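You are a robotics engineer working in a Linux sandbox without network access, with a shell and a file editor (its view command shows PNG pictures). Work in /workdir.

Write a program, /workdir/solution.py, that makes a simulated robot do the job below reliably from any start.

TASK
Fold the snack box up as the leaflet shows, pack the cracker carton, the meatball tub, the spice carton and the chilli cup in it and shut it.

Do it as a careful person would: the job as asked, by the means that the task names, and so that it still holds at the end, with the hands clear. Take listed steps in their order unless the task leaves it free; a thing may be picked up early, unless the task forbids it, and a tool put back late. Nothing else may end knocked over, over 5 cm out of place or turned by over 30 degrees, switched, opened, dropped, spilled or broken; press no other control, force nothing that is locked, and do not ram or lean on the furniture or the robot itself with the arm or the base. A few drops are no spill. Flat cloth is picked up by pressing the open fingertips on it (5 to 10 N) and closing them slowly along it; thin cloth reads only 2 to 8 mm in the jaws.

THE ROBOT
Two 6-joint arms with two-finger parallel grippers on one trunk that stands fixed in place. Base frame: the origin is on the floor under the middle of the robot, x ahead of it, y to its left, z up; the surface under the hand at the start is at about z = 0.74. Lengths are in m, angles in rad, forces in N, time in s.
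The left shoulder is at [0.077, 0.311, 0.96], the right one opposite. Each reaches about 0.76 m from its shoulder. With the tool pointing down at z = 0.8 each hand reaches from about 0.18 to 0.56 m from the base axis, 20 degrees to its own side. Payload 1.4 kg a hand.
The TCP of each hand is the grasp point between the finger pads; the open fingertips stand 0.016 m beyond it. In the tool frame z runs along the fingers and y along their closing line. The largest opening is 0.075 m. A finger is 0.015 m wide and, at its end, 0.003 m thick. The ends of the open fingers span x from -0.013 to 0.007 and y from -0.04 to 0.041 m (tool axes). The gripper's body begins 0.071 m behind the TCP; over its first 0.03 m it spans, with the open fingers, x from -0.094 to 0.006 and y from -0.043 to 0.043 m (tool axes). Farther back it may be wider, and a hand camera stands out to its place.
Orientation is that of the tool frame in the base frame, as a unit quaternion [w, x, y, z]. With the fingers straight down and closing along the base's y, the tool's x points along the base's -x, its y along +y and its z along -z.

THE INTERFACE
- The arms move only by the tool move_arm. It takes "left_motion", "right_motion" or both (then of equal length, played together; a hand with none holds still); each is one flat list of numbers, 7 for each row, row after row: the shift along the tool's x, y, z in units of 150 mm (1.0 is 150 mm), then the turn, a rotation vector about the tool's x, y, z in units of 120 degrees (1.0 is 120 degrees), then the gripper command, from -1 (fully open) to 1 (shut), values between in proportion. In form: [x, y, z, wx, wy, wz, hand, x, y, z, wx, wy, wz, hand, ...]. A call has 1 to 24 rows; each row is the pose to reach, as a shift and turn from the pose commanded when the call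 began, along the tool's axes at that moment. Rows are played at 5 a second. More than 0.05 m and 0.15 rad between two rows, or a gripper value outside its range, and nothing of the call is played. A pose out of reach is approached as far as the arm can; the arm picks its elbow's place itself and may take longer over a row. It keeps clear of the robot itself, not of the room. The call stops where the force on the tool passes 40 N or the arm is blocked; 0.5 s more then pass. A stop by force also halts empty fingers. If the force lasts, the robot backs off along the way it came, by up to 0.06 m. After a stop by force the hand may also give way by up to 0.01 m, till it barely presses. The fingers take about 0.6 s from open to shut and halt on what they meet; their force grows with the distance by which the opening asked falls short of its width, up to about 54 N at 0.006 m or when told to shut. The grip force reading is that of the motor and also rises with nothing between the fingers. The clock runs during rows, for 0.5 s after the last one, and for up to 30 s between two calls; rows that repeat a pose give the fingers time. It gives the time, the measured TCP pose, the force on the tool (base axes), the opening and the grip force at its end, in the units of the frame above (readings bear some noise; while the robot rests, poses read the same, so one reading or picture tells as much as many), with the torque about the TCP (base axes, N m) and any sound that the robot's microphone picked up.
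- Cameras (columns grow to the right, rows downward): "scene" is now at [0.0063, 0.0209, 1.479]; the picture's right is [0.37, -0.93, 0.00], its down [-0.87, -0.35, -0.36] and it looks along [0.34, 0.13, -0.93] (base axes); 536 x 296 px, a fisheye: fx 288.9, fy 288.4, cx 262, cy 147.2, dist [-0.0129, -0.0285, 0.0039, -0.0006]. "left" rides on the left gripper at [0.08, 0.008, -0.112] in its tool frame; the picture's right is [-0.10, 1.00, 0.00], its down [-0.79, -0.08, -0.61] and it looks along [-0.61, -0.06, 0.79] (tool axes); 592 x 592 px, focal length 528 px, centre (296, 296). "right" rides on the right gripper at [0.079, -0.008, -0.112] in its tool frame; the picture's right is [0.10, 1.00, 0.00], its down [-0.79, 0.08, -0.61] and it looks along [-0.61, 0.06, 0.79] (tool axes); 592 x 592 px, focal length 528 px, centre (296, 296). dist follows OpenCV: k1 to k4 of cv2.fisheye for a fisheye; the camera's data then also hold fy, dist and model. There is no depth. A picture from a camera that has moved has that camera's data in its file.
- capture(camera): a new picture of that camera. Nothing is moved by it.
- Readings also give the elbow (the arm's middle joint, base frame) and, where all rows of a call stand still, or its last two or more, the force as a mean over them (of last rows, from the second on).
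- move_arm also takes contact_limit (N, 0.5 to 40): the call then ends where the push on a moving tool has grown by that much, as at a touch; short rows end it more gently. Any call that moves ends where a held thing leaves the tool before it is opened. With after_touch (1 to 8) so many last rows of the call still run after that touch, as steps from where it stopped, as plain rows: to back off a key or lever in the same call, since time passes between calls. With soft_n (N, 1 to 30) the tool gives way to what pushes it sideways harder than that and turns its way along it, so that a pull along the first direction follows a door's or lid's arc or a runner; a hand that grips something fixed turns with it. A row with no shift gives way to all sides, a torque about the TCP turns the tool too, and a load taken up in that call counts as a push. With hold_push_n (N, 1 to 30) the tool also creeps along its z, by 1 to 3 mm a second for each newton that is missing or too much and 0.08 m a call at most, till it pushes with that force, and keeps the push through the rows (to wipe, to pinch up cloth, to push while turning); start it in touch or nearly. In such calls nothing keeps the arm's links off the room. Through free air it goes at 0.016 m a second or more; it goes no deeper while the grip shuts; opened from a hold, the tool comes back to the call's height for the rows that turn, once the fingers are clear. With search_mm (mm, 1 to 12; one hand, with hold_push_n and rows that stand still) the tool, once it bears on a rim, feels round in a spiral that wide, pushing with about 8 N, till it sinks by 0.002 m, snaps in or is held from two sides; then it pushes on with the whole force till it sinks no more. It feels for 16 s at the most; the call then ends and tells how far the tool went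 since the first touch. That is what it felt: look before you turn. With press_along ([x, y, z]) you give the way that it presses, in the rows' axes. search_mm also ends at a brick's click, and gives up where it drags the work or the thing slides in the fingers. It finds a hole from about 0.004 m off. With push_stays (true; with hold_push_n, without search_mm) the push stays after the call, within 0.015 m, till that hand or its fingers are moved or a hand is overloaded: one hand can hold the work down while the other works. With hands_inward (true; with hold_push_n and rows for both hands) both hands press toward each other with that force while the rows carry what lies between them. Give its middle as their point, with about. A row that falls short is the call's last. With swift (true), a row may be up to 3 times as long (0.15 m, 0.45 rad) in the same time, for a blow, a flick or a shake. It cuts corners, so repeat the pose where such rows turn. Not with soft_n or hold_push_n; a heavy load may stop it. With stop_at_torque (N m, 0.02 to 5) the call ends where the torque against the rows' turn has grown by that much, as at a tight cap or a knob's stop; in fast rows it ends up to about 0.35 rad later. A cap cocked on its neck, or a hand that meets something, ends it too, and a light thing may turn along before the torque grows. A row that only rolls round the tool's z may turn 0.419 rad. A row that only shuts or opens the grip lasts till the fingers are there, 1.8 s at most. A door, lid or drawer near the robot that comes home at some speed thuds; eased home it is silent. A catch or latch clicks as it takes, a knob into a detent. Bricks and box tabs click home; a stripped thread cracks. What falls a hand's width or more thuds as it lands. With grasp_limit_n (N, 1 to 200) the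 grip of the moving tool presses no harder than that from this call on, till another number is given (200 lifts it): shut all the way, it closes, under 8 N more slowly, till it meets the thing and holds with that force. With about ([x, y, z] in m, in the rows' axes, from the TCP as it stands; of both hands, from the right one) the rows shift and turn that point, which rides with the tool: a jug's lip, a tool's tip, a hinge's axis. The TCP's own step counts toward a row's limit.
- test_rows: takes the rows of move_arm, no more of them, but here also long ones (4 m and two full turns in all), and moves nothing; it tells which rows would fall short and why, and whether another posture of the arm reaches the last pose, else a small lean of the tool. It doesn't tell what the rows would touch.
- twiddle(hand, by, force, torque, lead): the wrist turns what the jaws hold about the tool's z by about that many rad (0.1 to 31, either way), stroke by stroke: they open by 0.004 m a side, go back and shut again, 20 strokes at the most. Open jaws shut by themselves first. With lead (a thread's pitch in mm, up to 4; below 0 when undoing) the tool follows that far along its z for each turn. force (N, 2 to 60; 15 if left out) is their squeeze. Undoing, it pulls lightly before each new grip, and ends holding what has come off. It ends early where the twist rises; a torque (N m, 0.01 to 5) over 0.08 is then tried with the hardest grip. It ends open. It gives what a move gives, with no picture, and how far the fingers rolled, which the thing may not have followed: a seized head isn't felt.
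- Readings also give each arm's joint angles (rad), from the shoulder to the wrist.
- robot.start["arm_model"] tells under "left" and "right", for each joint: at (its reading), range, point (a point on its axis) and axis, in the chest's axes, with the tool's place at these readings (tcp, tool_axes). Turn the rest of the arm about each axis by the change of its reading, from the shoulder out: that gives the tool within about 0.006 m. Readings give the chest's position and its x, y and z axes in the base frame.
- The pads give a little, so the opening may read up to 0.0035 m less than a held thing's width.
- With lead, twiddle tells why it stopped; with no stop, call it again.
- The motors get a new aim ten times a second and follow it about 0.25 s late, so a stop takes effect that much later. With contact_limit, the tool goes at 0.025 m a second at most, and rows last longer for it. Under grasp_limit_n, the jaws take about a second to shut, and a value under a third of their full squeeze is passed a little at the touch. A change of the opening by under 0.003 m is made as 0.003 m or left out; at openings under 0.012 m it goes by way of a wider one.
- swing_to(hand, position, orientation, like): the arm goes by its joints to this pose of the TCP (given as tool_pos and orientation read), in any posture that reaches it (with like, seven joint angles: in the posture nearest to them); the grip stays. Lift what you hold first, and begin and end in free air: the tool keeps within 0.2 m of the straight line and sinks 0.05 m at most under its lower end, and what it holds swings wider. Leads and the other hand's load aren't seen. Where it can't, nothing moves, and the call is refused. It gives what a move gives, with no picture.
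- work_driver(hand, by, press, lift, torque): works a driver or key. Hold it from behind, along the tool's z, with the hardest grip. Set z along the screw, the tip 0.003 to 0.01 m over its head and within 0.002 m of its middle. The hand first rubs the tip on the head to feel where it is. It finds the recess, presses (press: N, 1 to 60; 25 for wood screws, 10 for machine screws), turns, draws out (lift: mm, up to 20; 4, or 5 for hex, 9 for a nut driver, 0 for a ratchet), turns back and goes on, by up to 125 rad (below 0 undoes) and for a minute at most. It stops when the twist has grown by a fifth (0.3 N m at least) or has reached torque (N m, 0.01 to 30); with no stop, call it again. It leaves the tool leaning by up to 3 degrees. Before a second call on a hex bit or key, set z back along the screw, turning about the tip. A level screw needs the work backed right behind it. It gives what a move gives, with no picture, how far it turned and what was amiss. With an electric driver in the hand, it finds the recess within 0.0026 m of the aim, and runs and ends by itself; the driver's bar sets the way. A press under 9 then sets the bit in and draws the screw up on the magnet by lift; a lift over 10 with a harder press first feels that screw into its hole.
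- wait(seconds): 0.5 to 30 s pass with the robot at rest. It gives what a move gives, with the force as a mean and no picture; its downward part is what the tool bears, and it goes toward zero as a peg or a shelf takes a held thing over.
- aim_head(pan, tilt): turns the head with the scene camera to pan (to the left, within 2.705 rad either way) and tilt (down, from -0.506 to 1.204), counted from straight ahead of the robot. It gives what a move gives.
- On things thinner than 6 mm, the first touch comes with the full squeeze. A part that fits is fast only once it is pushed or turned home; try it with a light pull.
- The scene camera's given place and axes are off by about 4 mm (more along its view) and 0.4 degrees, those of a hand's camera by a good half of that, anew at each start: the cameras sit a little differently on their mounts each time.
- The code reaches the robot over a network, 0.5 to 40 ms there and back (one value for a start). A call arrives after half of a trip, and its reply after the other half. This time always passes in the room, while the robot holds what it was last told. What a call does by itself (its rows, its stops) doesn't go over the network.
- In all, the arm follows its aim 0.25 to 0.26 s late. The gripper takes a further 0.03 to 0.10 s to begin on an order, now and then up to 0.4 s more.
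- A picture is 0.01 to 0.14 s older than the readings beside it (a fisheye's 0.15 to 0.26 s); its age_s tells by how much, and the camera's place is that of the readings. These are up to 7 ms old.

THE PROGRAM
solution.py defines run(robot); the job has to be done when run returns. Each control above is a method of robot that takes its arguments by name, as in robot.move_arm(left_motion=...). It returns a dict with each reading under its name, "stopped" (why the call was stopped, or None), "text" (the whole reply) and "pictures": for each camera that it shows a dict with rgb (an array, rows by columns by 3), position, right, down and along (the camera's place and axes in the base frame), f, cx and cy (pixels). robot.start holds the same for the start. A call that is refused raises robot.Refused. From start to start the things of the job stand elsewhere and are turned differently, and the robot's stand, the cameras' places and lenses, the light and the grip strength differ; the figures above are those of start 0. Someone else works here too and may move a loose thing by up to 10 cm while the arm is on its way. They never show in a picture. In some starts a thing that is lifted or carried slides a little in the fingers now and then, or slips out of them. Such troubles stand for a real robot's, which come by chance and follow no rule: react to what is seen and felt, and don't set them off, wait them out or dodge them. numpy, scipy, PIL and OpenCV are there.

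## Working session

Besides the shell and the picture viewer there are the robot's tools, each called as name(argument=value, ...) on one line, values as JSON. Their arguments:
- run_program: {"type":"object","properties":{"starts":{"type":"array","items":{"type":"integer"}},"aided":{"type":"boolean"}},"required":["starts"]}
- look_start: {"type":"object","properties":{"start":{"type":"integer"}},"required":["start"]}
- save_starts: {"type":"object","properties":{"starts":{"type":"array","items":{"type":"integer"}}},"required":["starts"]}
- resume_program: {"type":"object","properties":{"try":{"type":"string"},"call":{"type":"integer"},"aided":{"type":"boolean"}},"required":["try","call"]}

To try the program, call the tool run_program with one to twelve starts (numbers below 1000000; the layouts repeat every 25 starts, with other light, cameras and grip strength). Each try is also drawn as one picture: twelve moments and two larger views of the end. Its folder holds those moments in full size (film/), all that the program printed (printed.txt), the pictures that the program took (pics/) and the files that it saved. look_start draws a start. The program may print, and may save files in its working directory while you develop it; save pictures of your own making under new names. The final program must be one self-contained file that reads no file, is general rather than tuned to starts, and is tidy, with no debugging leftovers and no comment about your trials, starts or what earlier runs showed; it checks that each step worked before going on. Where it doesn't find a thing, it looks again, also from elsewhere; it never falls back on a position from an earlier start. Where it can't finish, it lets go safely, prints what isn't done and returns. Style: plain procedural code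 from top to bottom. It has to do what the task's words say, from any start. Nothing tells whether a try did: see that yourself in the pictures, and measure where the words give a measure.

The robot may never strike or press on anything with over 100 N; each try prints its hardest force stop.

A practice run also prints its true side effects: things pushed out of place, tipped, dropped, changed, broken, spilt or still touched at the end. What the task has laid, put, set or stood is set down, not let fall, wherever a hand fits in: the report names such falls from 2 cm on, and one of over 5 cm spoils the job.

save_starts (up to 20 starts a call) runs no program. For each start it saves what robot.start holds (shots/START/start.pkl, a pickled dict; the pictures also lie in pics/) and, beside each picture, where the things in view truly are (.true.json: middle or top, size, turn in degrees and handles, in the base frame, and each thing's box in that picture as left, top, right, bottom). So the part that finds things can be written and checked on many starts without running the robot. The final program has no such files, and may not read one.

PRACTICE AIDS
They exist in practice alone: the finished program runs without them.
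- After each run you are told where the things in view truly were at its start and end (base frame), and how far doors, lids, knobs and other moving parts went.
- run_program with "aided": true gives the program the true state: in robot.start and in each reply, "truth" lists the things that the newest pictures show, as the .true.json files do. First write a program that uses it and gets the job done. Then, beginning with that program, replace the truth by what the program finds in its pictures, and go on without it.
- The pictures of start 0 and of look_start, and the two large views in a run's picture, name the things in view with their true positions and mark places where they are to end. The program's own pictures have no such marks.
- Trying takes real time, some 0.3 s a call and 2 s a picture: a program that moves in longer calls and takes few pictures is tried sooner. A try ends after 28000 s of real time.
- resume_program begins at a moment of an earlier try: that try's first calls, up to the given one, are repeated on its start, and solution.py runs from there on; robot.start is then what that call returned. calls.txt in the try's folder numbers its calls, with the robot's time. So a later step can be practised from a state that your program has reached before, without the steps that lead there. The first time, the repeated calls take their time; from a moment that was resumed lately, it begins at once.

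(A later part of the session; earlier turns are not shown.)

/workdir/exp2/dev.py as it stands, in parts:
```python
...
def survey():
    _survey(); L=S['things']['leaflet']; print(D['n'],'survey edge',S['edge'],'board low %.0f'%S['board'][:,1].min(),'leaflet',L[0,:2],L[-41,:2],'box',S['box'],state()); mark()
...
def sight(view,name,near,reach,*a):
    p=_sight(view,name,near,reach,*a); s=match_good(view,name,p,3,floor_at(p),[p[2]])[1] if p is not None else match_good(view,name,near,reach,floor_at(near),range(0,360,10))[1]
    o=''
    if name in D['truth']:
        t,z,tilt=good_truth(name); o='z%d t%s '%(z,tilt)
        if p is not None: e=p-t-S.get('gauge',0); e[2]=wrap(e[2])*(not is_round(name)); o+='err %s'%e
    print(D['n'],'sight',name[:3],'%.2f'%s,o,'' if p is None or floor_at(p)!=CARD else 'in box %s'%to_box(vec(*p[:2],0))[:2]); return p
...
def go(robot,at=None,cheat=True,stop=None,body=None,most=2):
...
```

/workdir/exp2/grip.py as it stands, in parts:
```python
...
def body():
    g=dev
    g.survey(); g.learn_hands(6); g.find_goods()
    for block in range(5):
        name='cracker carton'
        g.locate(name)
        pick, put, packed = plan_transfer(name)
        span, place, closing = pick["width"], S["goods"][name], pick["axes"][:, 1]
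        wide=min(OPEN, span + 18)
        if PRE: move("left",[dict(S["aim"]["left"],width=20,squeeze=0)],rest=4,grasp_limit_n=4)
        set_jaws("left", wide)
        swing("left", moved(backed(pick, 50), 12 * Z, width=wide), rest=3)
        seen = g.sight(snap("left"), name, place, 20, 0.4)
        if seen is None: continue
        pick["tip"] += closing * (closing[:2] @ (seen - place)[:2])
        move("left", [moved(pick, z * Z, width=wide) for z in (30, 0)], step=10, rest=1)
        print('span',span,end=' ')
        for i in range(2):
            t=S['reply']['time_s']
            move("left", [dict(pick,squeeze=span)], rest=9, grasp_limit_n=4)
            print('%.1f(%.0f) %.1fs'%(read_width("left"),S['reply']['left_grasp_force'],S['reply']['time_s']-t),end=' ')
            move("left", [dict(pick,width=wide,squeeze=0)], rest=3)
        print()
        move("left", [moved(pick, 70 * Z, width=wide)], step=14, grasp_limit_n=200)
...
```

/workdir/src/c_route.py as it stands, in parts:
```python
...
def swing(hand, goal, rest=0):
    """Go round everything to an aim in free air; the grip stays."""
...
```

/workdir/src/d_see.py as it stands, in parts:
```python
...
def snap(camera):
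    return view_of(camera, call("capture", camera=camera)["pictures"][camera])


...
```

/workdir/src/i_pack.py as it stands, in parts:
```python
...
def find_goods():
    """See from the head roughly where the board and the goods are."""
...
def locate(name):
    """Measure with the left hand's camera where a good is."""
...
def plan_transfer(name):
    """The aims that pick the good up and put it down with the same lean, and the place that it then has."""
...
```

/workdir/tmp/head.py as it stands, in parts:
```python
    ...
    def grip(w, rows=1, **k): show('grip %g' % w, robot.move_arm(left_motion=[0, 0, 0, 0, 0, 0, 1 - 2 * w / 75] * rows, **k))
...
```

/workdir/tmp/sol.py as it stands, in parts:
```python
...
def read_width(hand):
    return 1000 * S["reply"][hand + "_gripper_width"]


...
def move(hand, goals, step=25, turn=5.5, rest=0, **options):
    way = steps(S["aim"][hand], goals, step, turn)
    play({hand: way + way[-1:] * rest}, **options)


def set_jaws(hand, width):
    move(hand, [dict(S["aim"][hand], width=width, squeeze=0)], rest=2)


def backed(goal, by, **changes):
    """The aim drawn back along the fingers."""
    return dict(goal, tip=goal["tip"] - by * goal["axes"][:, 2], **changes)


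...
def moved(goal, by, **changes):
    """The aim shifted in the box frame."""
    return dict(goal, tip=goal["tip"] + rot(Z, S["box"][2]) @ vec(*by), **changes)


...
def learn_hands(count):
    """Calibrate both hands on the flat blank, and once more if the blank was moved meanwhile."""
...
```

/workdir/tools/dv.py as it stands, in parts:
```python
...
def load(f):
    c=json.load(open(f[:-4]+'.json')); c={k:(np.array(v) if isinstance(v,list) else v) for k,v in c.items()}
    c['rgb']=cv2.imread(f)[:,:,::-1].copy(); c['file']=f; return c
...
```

```bash
cd /workdir && cat > tmp/g3.py <<'EOF'
import pickle,sys,glob,numpy as np
np.set_printoptions(precision=3,suppress=True,linewidth=200)
for run in sys.argv[1:]:
    L=[e for e in pickle.load(open('runs/%s/log.pkl'%run,'rb')) if 'time_s' in e and e['name']=='move_arm']
    print(run)
    for p,e in zip(L,L[1:]):
        A=e['args']; m=np.array(A.get('left_motion',[])).reshape(-1,7)
        if len(m)==10 and m[0,6]>p['args'].get('left_motion',[0]*7)[-1]+0.1 and e['left_gripper_width']>0.02:
            d=np.diff(np.vstack([np.zeros(7),m]),axis=0)
            sh=np.linalg.norm(d[:,:3],axis=1)*150; tu=np.linalg.norm(d[:,3:6],axis=1)*120
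            print('  %d %.1fs %.1f>%.1f(%.0f) lim %s shift %.2f %.2f turn %.2f %.2f'%(e['n'],e['time_s']-p['time_s'],p['left_gripper_width']*1e3,e['left_gripper_width']*1e3,e['left_grasp_force'],A.get('grasp_limit_n'),sh[0],sh[1:].max(),tu[0],tu[1:].max()))
EOF
python3 tmp/g3.py 121_start62 121_start1017 121_start1014 111_start29 111_start30 110_start12 106_start5; python3 tmp/g3.py 116_start55 | head -8;  python3 tmp/g3.py 117_start55 | head -8; python3 tmp/g3.py 117_start62 | head -4
```

```text
121_start62
  46 2.6s 61.9>43.4(2) lim 4 shift 0.96 0.00 turn 0.93 0.00
  48 2.6s 62.4>42.6(7) lim 4 shift 1.65 0.00 turn 0.81 0.00
  58 2.6s 61.6>43.4(3) lim 4 shift 4.14 0.00 turn 1.28 0.00
  60 3.1s 62.2>38.9(1) lim 4 shift 0.70 0.00 turn 0.91 0.00
  88 2.6s 61.9>39.2(7) lim 4 shift 3.97 0.00 turn 1.24 0.00
  90 2.6s 62.2>39.2(5) lim 4 shift 0.39 0.00 turn 0.44 0.00
  100 2.5s 61.9>39.2(7) lim 4 shift 0.70 0.00 turn 0.91 0.00
  102 3.1s 62.2>37.5(5) lim 4 shift 0.63 0.00 turn 0.18 0.00
  112 4.1s 61.9>38.4(3) lim 4 shift 0.00 0.00 turn 0.00 0.00
  114 2.5s 62.4>38.1(4) lim 4 shift 1.67 0.00 turn 0.59 0.00
121_start1017
  48 2.6s 62.0>42.5(7) lim 4 shift 1.37 0.00 turn 0.23 0.00
  50 3.1s 62.5>40.3(6) lim 4 shift 0.17 0.00 turn 0.78 0.00
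  60 3.9s 62.0>40.8(4) lim 4 shift 0.00 0.00 turn 0.00 0.00
  62 2.5s 61.7>40.5(4) lim 4 shift 2.65 0.00 turn 0.40 0.00
  72 3.0s 61.5>40.3(7) lim 4 shift 0.35 0.00 turn 0.53 0.00
  74 3.0s 62.2>40.0(6) lim 4 shift 4.10 0.00 turn 0.53 0.00
  84 2.6s 62.0>40.5(3) lim 4 shift 0.61 0.00 turn 0.21 0.00
  86 3.1s 61.5>39.5(7) lim 4 shift 3.72 0.00 turn 0.79 0.00
  96 3.9s 61.5>39.5(6) lim 4 shift 0.00 0.00 turn 0.00 0.00
  98 3.1s 62.5>39.0(6) lim 4 shift 0.07 0.00 turn 0.09 0.00
121_start1014
  44 2.5s 62.0>41.7(7) lim 4 shift 7.38 0.00 turn 0.87 0.00
  46 2.5s 61.7>41.5(8) lim 4 shift 2.68 0.00 turn 0.49 0.00
  56 2.6s 62.5>42.7(7) lim 4 shift 9.22 0.00 turn 0.68 0.00
  58 2.6s 61.7>43.3(4) lim 4 shift 5.59 0.00 turn 1.90 0.00
  69 3.2s 62.0>40.7(7) lim 4 shift 10.76 0.00 turn 1.02 0.00
  71 2.6s 61.7>40.8(6) lim 4 shift 3.79 0.00 turn 0.39 0.00
  81 2.6s 61.8>40.8(6) lim 4 shift 6.97 0.00 turn 0.42 0.00
  83 2.5s 61.8>41.3(2) lim 4 shift 10.86 0.00 turn 1.88 0.00
  93 3.1s 62.0>40.7(7) lim 4 shift 7.77 0.00 turn 0.57 0.00
  95 2.5s 61.7>40.8(6) lim 4 shift 8.23 0.00 turn 0.94 0.00
111_start29
  814 2.6s 61.8>42.4(9) lim 7.5 shift 10.33 0.00 turn 1.57 0.00
  830 2.6s 75.0>55.2(6) lim 7.5 shift 5.66 0.00 turn 0.81 0.00
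  847 2.6s 54.0>35.2(11) lim 7.5 shift 15.75 0.00 turn 1.74 0.00
  863 2.6s 62.8>43.2(8) lim 7.5 shift 11.11 0.00 turn 1.59 0.00
  886 2.5s 63.0>43.2(6) lim 7.5 shift 11.49 0.00 turn 1.92 0.00
111_start30
  811 2.6s 63.0>42.5(9) lim 7.5 shift 25.37 0.00 turn 3.09 0.00
  829 2.6s 74.5>55.0(8) lim 7.5 shift 11.62 0.00 turn 1.56 0.00
  846 2.5s 54.0>35.4(8) lim 7.5 shift 8.96 0.00 turn 1.01 0.00
  863 2.5s 63.0>42.6(10) lim 7.5 shift 23.43 0.00 turn 3.23 0.00
110_start12
  845 2.5s 63.6>41.9(9) lim 7.5 shift 22.46 0.00 turn 3.52 0.00
  862 2.5s 74.9>54.8(12) lim 7.5 shift 29.61 0.00 turn 3.74 0.00
  879 2.5s 52.8>34.9(8) lim 7.5 shift 25.92 0.00 turn 3.69 0.00
  895 2.5s 61.9>43.2(7) lim 7.5 shift 11.33 0.00 turn 1.74 0.00
106_start5
  760 3.1s 63.4>41.0(9) lim 7.5 shift 10.12 0.00 turn 1.36 0.00
  777 2.5s 75.1>55.3(7) lim 7.5 shift 10.07 0.00 turn 1.69 0.00
  794 2.5s 54.0>35.5(8) lim 7.5 shift 7.52 0.00 turn 0.68 0.00
  811 2.5s 63.0>43.0(12) lim 7.5 shift 8.77 0.00 turn 1.44 0.00
116_start55
  46 3.1s 62.1>38.4(15) lim None shift 1.45 0.00 turn 1.12 0.00
  49 2.5s 62.2>37.2(22) lim None shift 1.93 0.00 turn 0.99 0.00
  52 2.5s 61.9>36.7(9) lim None shift 11.75 0.00 turn 1.24 0.00
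  55 2.6s 61.9>37.6(4) lim None shift 4.75 0.00 turn 0.81 0.00
  58 2.6s 62.6>36.9(8) lim None shift 7.91 0.00 turn 1.16 0.00
  61 2.6s 61.9>37.6(4) lim None shift 7.70 0.00 turn 1.21 0.00
  64 2.6s 61.5>37.4(5) lim None shift 4.47 0.00 turn 1.02 0.00
117_start55
  46 2.5s 62.1>42.3(8) lim None shift 2.38 0.00 turn 0.64 0.00
  49 2.6s 62.4>42.2(9) lim None shift 0.94 0.00 turn 0.93 0.00
  52 2.6s 62.2>42.5(7) lim None shift 14.21 0.00 turn 2.08 0.00
  55 2.6s 62.6>42.7(7) lim None shift 13.90 0.00 turn 1.68 0.00
  58 2.6s 61.5>42.3(8) lim None shift 12.70 0.00 turn 1.62 0.00
  61 2.5s 62.2>42.2(9) lim None shift 0.39 0.00 turn 0.87 0.00
  64 2.6s 62.2>42.3(8) lim None shift 14.24 0.00 turn 1.74 0.00
117_start62
  47 3.1s 61.9>36.4(30) lim None shift 0.31 0.00 turn 0.37 0.00
  50 2.6s 61.9>40.0(0) lim None shift 3.49 0.00 turn 1.09 0.00
  53 2.5s 62.2>41.2(0) lim None shift 0.94 0.00 turn 0.95 0.00Exception ignored on flushing sys.stdout:
BrokenPipeError: [Errno 32] Broken pipe
```

```bash
cd /workdir && cat > tmp/g4.py <<'EOF'
import pickle,sys,glob,numpy as np,collections
C=collections.defaultdict(list)
for d in sorted(glob.glob('runs/1[012]*_*')):
    n=int(d[5:8])
    if n<100: continue
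    try: L=[e for e in pickle.load(open(d+'/log.pkl','rb')) if 'time_s' in e and e['name']=='move_arm']
    except Exception: continue
    lim=200
    for p,e in zip(L,L[1:]):
        A=e['args']; m=np.array(A.get('left_motion',[])).reshape(-1,7)
        if len(m): lim=A.get('grasp_limit_n',lim)
        if 7<=len(m)<=11 and lim<8 and 'left_motion' in p['args'] and m[0,6]>p['args']['left_motion'][-1]+0.1 and e['left_gripper_width']>0.03:
            w=e['left_gripper_width']*1e3
            kind='wide' if w>56.5 else 'tub' if w>53 else 'spiceL' if w>47 else 'narrow/cup' if w>36.3 else 'spice'
            extra=e['time_s']-p['time_s']-0.2*len(m)-0.55
            pure=np.abs(m[0,:6]).max()<1e-6
            if not pure: C[('real' if n<113 else n,lim,'A' if m[0,6]>0.99 else 'B',kind)].append(extra)
for k in sorted(C,key=str): v=np.array(C[k]); print(k,len(v),'extra:',(v>0.25).sum(),np.round(v[v>0.25],1)[:14])
EOF
python3 tmp/g4.py
```

```text
('real', 7.5, 'A', 'narrow/cup') 71 extra: 6 [0.5 0.5 0.6 0.4 0.4 0.4]
('real', 7.5, 'A', 'spice') 19 extra: 0 []
('real', 7.5, 'A', 'spiceL') 19 extra: 0 []
('real', 7.5, 'A', 'tub') 38 extra: 8 [0.5 0.4 0.4 0.5 0.4 0.4 0.6 0.5]
('real', 7.5, 'A', 'wide') 3 extra: 0 []
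(114, 7.5, 'A', 'narrow/cup') 48 extra: 2 [0.6 0.6]
(114, 7.5, 'A', 'spiceL') 48 extra: 0 []
(114, 7.5, 'A', 'tub') 48 extra: 4 [0.6 0.6 0.4 0.5]
(114, 7.5, 'A', 'wide') 48 extra: 0 []
(114, 7.5, 'B', 'narrow/cup') 40 extra: 26 [0.4 0.5 0.5 0.5 0.5 0.4 0.5 0.5 0.5 0.5 0.5 0.5 0.5 0.5]
(114, 7.5, 'B', 'spiceL') 40 extra: 8 [0.5 0.5 0.5 0.5 0.6 0.5 0.5 0.5]
(114, 7.5, 'B', 'tub') 40 extra: 21 [0.5 0.5 0.4 0.4 0.4 0.5 0.5 0.8 0.5 0.7 0.5 0.9 0.5 0.5]
(114, 7.5, 'B', 'wide') 40 extra: 0 []
(115, 3, 'A', 'narrow/cup') 25 extra: 3 [0.4 1.  0.5]
(115, 3, 'A', 'spice') 3 extra: 0 []
(115, 3, 'A', 'spiceL') 8 extra: 3 [0.4 0.5 0.6]
(115, 3, 'A', 'tub') 12 extra: 5 [0.4 0.5 0.4 0.4 0.4]
(115, 3, 'A', 'wide') 14 extra: 0 []
(115, 4, 'A', 'narrow/cup') 29 extra: 10 [0.6 0.6 0.4 0.6 0.6 0.4 0.5 0.6 1.4 0.6]
(115, 4, 'A', 'spice') 5 extra: 3 [1.4 1.3 1.3]
(115, 4, 'A', 'spiceL') 10 extra: 3 [0.4 0.5 0.4]
(115, 4, 'A', 'tub') 15 extra: 7 [0.6 0.4 0.4 0.5 0.6 0.6 0.4]
(115, 4, 'A', 'wide') 15 extra: 0 []
(115, 5, 'A', 'narrow/cup') 25 extra: 3 [0.4 0.6 0.6]
(115, 5, 'A', 'spice') 4 extra: 0 []
(115, 5, 'A', 'spiceL') 8 extra: 0 []
(115, 5, 'A', 'tub') 12 extra: 2 [0.5 1.4]
(115, 5, 'A', 'wide') 14 extra: 0 []
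(115, 6, 'A', 'narrow/cup') 26 extra: 3 [0.6 0.4 0.6]
(115, 6, 'A', 'spice') 3 extra: 0 []
(115, 6, 'A', 'spiceL') 8 extra: 0 []
(115, 6, 'A', 'tub') 12 extra: 1 [0.6]
(115, 6, 'A', 'wide') 14 extra: 0 []
(116, 5, 'A', 'narrow/cup') 55 extra: 13 [0.6 0.5 0.6 0.5 0.5 0.5 0.4 0.6 0.5 0.5 0.5 0.6 0.5]
(116, 5, 'A', 'spice') 232 extra: 16 [0.6 0.7 0.6 0.6 0.6 0.5 1.8 0.5 1.  0.6 0.6 1.7 0.6 1.7]
(116, 5, 'A', 'wide') 143 extra: 2 [0.8 0.7]
(117, 5, 'B', 'narrow/cup') 78 extra: 2 [0.5 1.2]
(117, 5, 'B', 'spice') 80 extra: 7 [0.4 0.4 0.4 0.5 0.5 0.4 0.6]
(117, 5, 'B', 'spiceL') 37 extra: 2 [0.4 1.3]
(117, 5, 'B', 'wide') 40 extra: 0 []
(121, 4, 'A', 'narrow/cup') 51 extra: 17 [0.6 0.4 0.6 0.5 1.3 0.5 0.5 0.5 0.4 0.4 0.5 0.5 0.6 0.5]
(121, 4, 'A', 'wide') 2 extra: 0 []
```

```bash
cd /workdir && python3 - <<'EOF'
s=open('exp2/grip.py').read()
s=s.replace("for block in range(5):\n        name='cracker carton'","for block in range(4):\n        name=('cracker carton','meatball tub')[block%2]")
s=s.replace("for i in range(2):","for i in range(16):").replace("rest=9, grasp_limit_n=4)","rest=21, grasp_limit_n=(4,6)[block//2])")
open('exp2/grip.py','w').write(s)
EOF
```

```text
(no output)
```

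run_program(starts=[62,1017], aided=true)

```text
start 62: the program ran to its end; ended at 569 s after 198 calls; force stops 0; side effects: snack crackers broken; picture: runs/122_start62/film.png
truly, at the start (base frame, m): snack box middle [0.384, -0.107, 0.741], turned 177.0 degrees; cracker carton middle [0.383, 0.253, 0.761], turned 102.0 degrees; snack box inside top [0.384, -0.109, 0.743], turned 177.0 degrees; meatball tub middle [0.596, 0.238, 0.762], turned 102.0 degrees; spice carton middle [0.469, 0.211, 0.76], turned 102.0 degrees; chilli cup middle [0.517, 0.298, 0.761], turned 102.0 degrees; snack box right side middle [0.268, -0.101, 0.741], turned to 0.0 degrees (shut 90.0, open 0.0); snack box front wall middle [0.39, -0.001, 0.741], turned to -0.0 degrees (shut 90.0, open 0.0); snack box right front ear middle [0.274, 0.006, 0.741], turned to -0.0 degrees (shut 90.0, open 0.0); snack box wall top middle [0.392, 0.027, 0.741], turned to -0.0 degrees (shut 90.0, open 0.0); snack box back wall middle [0.379, -0.213, 0.741], turned to -0.0 degrees (shut 90.0, open 0.0); snack box right back ear middle [0.263, -0.207, 0.741], turned to 0.0 degrees (shut 90.0, open 0.0); snack box inner wall middle [0.393, 0.054, 0.741], turned to 0.0 degrees (shut 90.0, open 0.0); snack box left side middle [0.5, -0.113, 0.741], turned to 0.0 degrees (shut 90.0, open 0.0); goods board middle [0.491, 0.251, 0.746], turned 102.0 degrees; snack box left front ear middle [0.506, -0.006, 0.741], turned to -0.0 degrees (shut 90.0, open 0.0)
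truly, at the end (base frame, m): snack box middle [0.384, -0.107, 0.741], turned 177.0 degrees; cracker carton middle [0.384, 0.249, 0.761], turned 101.0 degrees; snack box inside top [0.384, -0.109, 0.743], turned 177.0 degrees; meatball tub middle [0.598, 0.238, 0.762], turned 102.0 degrees; spice carton middle [0.526, 0.234, 0.76], turned 104.0 degrees; chilli cup middle [0.517, 0.298, 0.761], turned 102.0 degrees; goods board middle [0.491, 0.251, 0.746], turned 102.0 degrees; snack box left front ear middle [0.506, -0.006, 0.741], turned to -0.0 degrees (shut 90.0, open 0.0); snack box inner wall middle [0.393, 0.054, 0.741], turned to 0.0 degrees (shut 90.0, open 0.0); snack box wall top middle [0.392, 0.027, 0.741], turned to -0.0 degrees (shut 90.0, open 0.0); snack box front wall middle [0.39, -0.001, 0.741], turned to -0.0 degrees (shut 90.0, open 0.0); snack box lid flap middle [0.368, -0.411, 0.741], turned to 0.0 degrees (shut 90.0, open 0.0); snack box left side middle [0.5, -0.113, 0.741], turned to 0.0 degrees (shut 90.0, open 0.0); snack box leaflet middle [0.649, -0.136, 0.873], turned -82.0 degrees; snack box right lid wing middle [0.267, -0.312, 0.741], turned to 0.0 degrees (shut 90.0, open 0.0); snack box right front ear middle [0.274, 0.006, 0.741], turned to -0.0 degrees (shut 90.0, open 0.0)
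truly, parts that move: snack box right side turns from 90 (shut) to 0 (open) degrees: 0 at the start, 0 to 0 on the way, 0 at the end; snack box front wall turns from 90 (shut) to 0 (open) degrees: -0 at the start, -0 to -0 on the way, -0 at the end; snack box right front ear turns from 90 (shut) to 0 (open) degrees: -0 at the start, -0 to -0 on the way, -0 at the end; snack box wall top turns from 90 (shut) to 0 (open) degrees: -0 at the start, -0 to -0 on the way, -0 at the end; snack box back wall turns from 90 (shut) to 0 (open) degrees: -0 at the start, -0 to -0 on the way, -0 at the end; snack box right back ear turns from 90 (shut) to 0 (open) degrees: 0 at the start, 0 to 0 on the way, 0 at the end; snack box inner wall turns from 90 (shut) to 0 (open) degrees: 0 at the start, 0 to 0 on the way, 0 at the end; snack box left side turns from 90 (shut) to 0 (open) degrees: 0 at the start, 0 to 0 on the way, 0 at the end

start 1017: the program ran to its end; ended at 569 s after 199 calls; force stops 0; side effects: none; picture: runs/122_start1017/film.png
truly, at the start (base frame, m): snack box middle [0.393, -0.135, 0.741], turned 160.0 degrees; cracker carton middle [0.394, 0.13, 0.761], turned 150.0 degrees; snack box inside top [0.392, -0.137, 0.743], turned 160.0 degrees; meatball tub middle [0.547, 0.278, 0.762], turned 150.0 degrees; spice carton middle [0.483, 0.165, 0.76], turned 150.0 degrees; chilli cup middle [0.45, 0.259, 0.761], turned 150.0 degrees; snack box right side middle [0.284, -0.095, 0.741], turned to -0.0 degrees (shut 90.0, open 0.0); snack box right front ear middle [0.321, 0.006, 0.741], turned to -0.0 degrees (shut 90.0, open 0.0); snack box right back ear middle [0.248, -0.194, 0.741], turned to 0.0 degrees (shut 90.0, open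 0.0); snack box front wall middle [0.429, -0.035, 0.741], turned to -0.0 degrees (shut 90.0, open 0.0); snack box wall top middle [0.439, -0.009, 0.741], turned to -0.0 degrees (shut 90.0, open 0.0); snack box back wall middle [0.356, -0.235, 0.741], turned to -0.0 degrees (shut 90.0, open 0.0); snack box inner wall middle [0.448, 0.017, 0.741], turned to -0.0 degrees (shut 90.0, open 0.0); snack box right lid wing middle [0.221, -0.296, 0.741], turned to 0.0 degrees (shut 90.0, open 0.0); snack box left side middle [0.502, -0.175, 0.741], turned to 0.0 degrees (shut 90.0, open 0.0); snack box left front ear middle [0.539, -0.074, 0.741], turned to -0.0 degrees (shut 90.0, open 0.0)
truly, at the end (base frame, m): snack box middle [0.393, -0.135, 0.741], turned 160.0 degrees; cracker carton middle [0.402, 0.126, 0.761], turned 148.0 degrees; snack box inside top [0.392, -0.137, 0.743], turned 160.0 degrees; meatball tub middle [0.55, 0.275, 0.762], turned 154.0 degrees; spice carton middle [0.483, 0.165, 0.76], turned 150.0 degrees; chilli cup middle [0.45, 0.259, 0.761], turned 150.0 degrees; goods board middle [0.467, 0.209, 0.746], turned 150.0 degrees; snack box inner wall middle [0.448, 0.017, 0.741], turned to -0.0 degrees (shut 90.0, open 0.0); snack box wall top middle [0.439, -0.009, 0.741], turned to -0.0 degrees (shut 90.0, open 0.0); snack box lid flap middle [0.288, -0.42, 0.741], turned to 0.0 degrees (shut 90.0, open 0.0); snack box front wall middle [0.429, -0.035, 0.741], turned to -0.0 degrees (shut 90.0, open 0.0); snack box right front ear middle [0.321, 0.006, 0.741], turned to -0.0 degrees (shut 90.0, open 0.0); snack box left front ear middle [0.539, -0.074, 0.741], turned to -0.0 degrees (shut 90.0, open 0.0); snack box lid middle [0.321, -0.33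, 0.741], turned to -0.0 degrees (shut 90.0, open 0.0); snack box right lid wing middle [0.221, -0.296, 0.741], turned to 0.0 degrees (shut 90.0, open 0.0); snack box left lid wing middle [0.42, -0.369, 0.741], turned to 0.0 degrees (shut 90.0, open 0.0)
truly, parts that move: snack box right side turns from 90 (shut) to 0 (open) degrees: -0 at the start, -0 to -0 on the way, -0 at the end; snack box right front ear turns from 90 (shut) to 0 (open) degrees: -0 at the start, -0 to -0 on the way, -0 at the end; snack box right back ear turns from 90 (shut) to 0 (open) degrees: 0 at the start, 0 to 0 on the way, 0 at the end; snack box front wall turns from 90 (shut) to 0 (open) degrees: -0 at the start, -0 to -0 on the way, -0 at the end; snack box wall top turns from 90 (shut) to 0 (open) degrees: -0 at the start, -0 to -0 on the way, -0 at the end; snack box back wall turns from 90 (shut) to 0 (open) degrees: -0 at the start, -0 to -0 on the way, -0 at the end; snack box inner wall turns from 90 (shut) to 0 (open) degrees: -0 at the start, -0 to -0 on the way, -0 at the end; snack box right lid wing turns from 90 (shut) to 0 (open) degrees: 0 at the start, 0 to 0 on the way, 0 at the end
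```

```bash
cd /workdir; for d in runs/122_*; do echo == $d; grep -v "cal \|survey\|sight\|END" $d/log.txt | cut -c1-430; echo; done
```

```text
== runs/122_start1017
span 44 42.5(8) 5.0s 42.8(6) 5.0s 43.2(3) 5.0s 41.0(7) 5.0s 41.0(6) 5.0s 41.5(3) 5.0s 41.0(7) 5.0s 41.0(6) 4.9s 41.0(6) 4.9s 41.0(6) 4.9s 41.0(6) 5.0s 41.5(3) 4.9s 40.8(7) 5.0s 41.5(3) 5.0s 40.5(6) 4.9s 40.0(7) 5.0s 
span 56 55.0(4) 5.0s 54.8(6) 5.0s 54.8(7) 4.9s 54.8(6) 4.9s 54.8(7) 4.9s 54.8(6) 4.9s 54.8(6) 5.0s 54.8(6) 5.0s 54.8(6) 5.0s 54.8(6) 4.9s 54.8(6) 4.9s 54.8(6) 4.9s 54.8(6) 5.0s 54.8(6) 5.0s 54.8(6) 5.0s 54.8(7) 5.0s 
span 44 40.5(4) 4.9s 39.8(9) 5.0s 39.8(8) 4.9s 39.8(8) 4.9s 40.5(4) 5.0s 39.8(8) 4.9s 40.5(4) 5.0s 39.8(10) 5.0s 40.5(4) 5.0s 40.0(7) 5.0s 39.8(9) 4.9s 39.8(9) 4.9s 39.8(9) 4.9s 39.8(9) 5.0s 39.8(9) 5.0s 39.8(9) 4.9s 
span 56 54.8(6) 5.0s 54.8(10) 5.0s 54.8(6) 5.0s 54.8(6) 5.0s 54.8(7) 4.9s 54.8(6) 4.9s 54.5(8) 4.9s 54.8(6) 4.9s 54.8(6) 5.0s 54.8(6) 5.0s 54.8(7) 5.0s 54.8(6) 5.0s 54.8(10) 5.0s 54.8(6) 4.9s 54.8(6) 4.9s 54.8(6) 5.0s 

== runs/122_start62
span 44 43.4(3) 4.9s 40.3(5) 5.0s 40.9(3) 5.0s 40.6(4) 5.0s 39.8(8) 5.0s 40.6(3) 4.9s 40.3(4) 5.0s 39.8(8) 5.0s 40.6(4) 5.0s 
  >> 64  heard: crack
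38.6(6) 5.0s 38.4(6) 4.9s 38.6(2) 4.9s 38.1(7) 5.0s 38.1(6) 5.0s 38.1(6) 5.0s 38.9(3) 5.0s 
span 56 55.2(7) 5.0s 55.2(7) 5.0s 55.2(8) 4.9s 55.2(7) 5.0s 55.2(7) 5.0s 55.2(7) 5.0s 55.2(7) 4.9s 55.2(7) 5.0s 54.9(6) 5.0s 54.9(7) 5.0s 54.9(7) 5.0s 54.9(7) 5.0s 54.9(8) 5.0s 54.9(7) 4.9s 54.9(7) 4.9s 54.9(7) 5.0s 
span 44 38.6(4) 4.9s 38.4(5) 5.0s 38.4(5) 5.0s 38.4(6) 5.0s 38.4(5) 5.0s 38.4(5) 4.9s 38.4(5) 4.9s 37.5(7) 5.0s 37.8(6) 5.0s 37.2(6) 5.0s 37.0(6) 4.9s 36.7(7) 5.0s 36.4(7) 5.0s 36.1(9) 5.0s 36.1(10) 5.0s 36.4(7) 5.0s 
span 56 55.2(6) 5.0s 55.2(7) 4.9s 54.9(11) 5.0s 54.9(9) 5.0s 54.9(7) 5.0s 54.9(7) 4.9s 54.9(7) 4.9s 54.9(7) 5.0s 54.9(7) 5.0s 54.6(6) 5.0s 54.9(6) 5.0s 54.6(9) 6.7s 54.6(6) 5.0s 54.6(7) 5.0s 54.6(7) 5.0s 54.6(7) 5.0s 
```

```bash
cd /workdir && rm -rf tmp/mode; mkdir tmp/mode; cat > exp2/grip.py <<'EOF'
import dev,os
from dev import *
MODES=[(44,7.5),(3.5,200),(44,10),(3,7.5),(44,7.5),(3.5,200),(3.5,14),(3,7.5)]
def body():
    for k in range(99):
        try: os.mkdir('/workdir/tmp/mode/%d'%k); break
        except OSError: pass
    sq,limit=MODES[k%len(MODES)]; print('mode',k,sq,limit)
    g=dev; rng=np.random.default_rng(k)
    g.survey(); g.learn_hands(6); g.find_goods()
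    for block in range(4):
        name='cracker carton'
        g.locate(name)
        pick, put, packed = plan_transfer(name)
        span, place, closing = pick["width"], S["goods"][name], pick["axes"][:, 1]
        wide=min(OPEN, span + 18)
        set_jaws("left", wide)
        swing("left", moved(backed(pick, 50), 12 * Z, width=wide), rest=3)
        seen = g.sight(snap("left"), name, place, 20, 0.4)
        if seen is None: continue
        pick["tip"] += closing * (closing[:2] @ (seen - place)[:2])
        move("left", [moved(pick, z * Z, width=wide) for z in (30, 0)], step=10, rest=1)
        print('span',span,end=' ')
        for i in range(14):
            move("left", [dict(pick,squeeze=min(sq,span) if sq<20 else span)], rest=11, grasp_limit_n=limit)
            print('%.1f(%.0f)'%(read_width("left"),S['reply']['left_grasp_force']),end=' ')
            move("left", [dict(pick,width=min(OPEN,wide+rng.uniform(-3,3)),squeeze=0)], rest=3)
        print()
        move("left", [moved(pick, 70 * Z, width=wide)], step=14, grasp_limit_n=50)
def run(robot): dev.go(robot,body=body,cheat=False)
EOF
```

```text
(no output)
```

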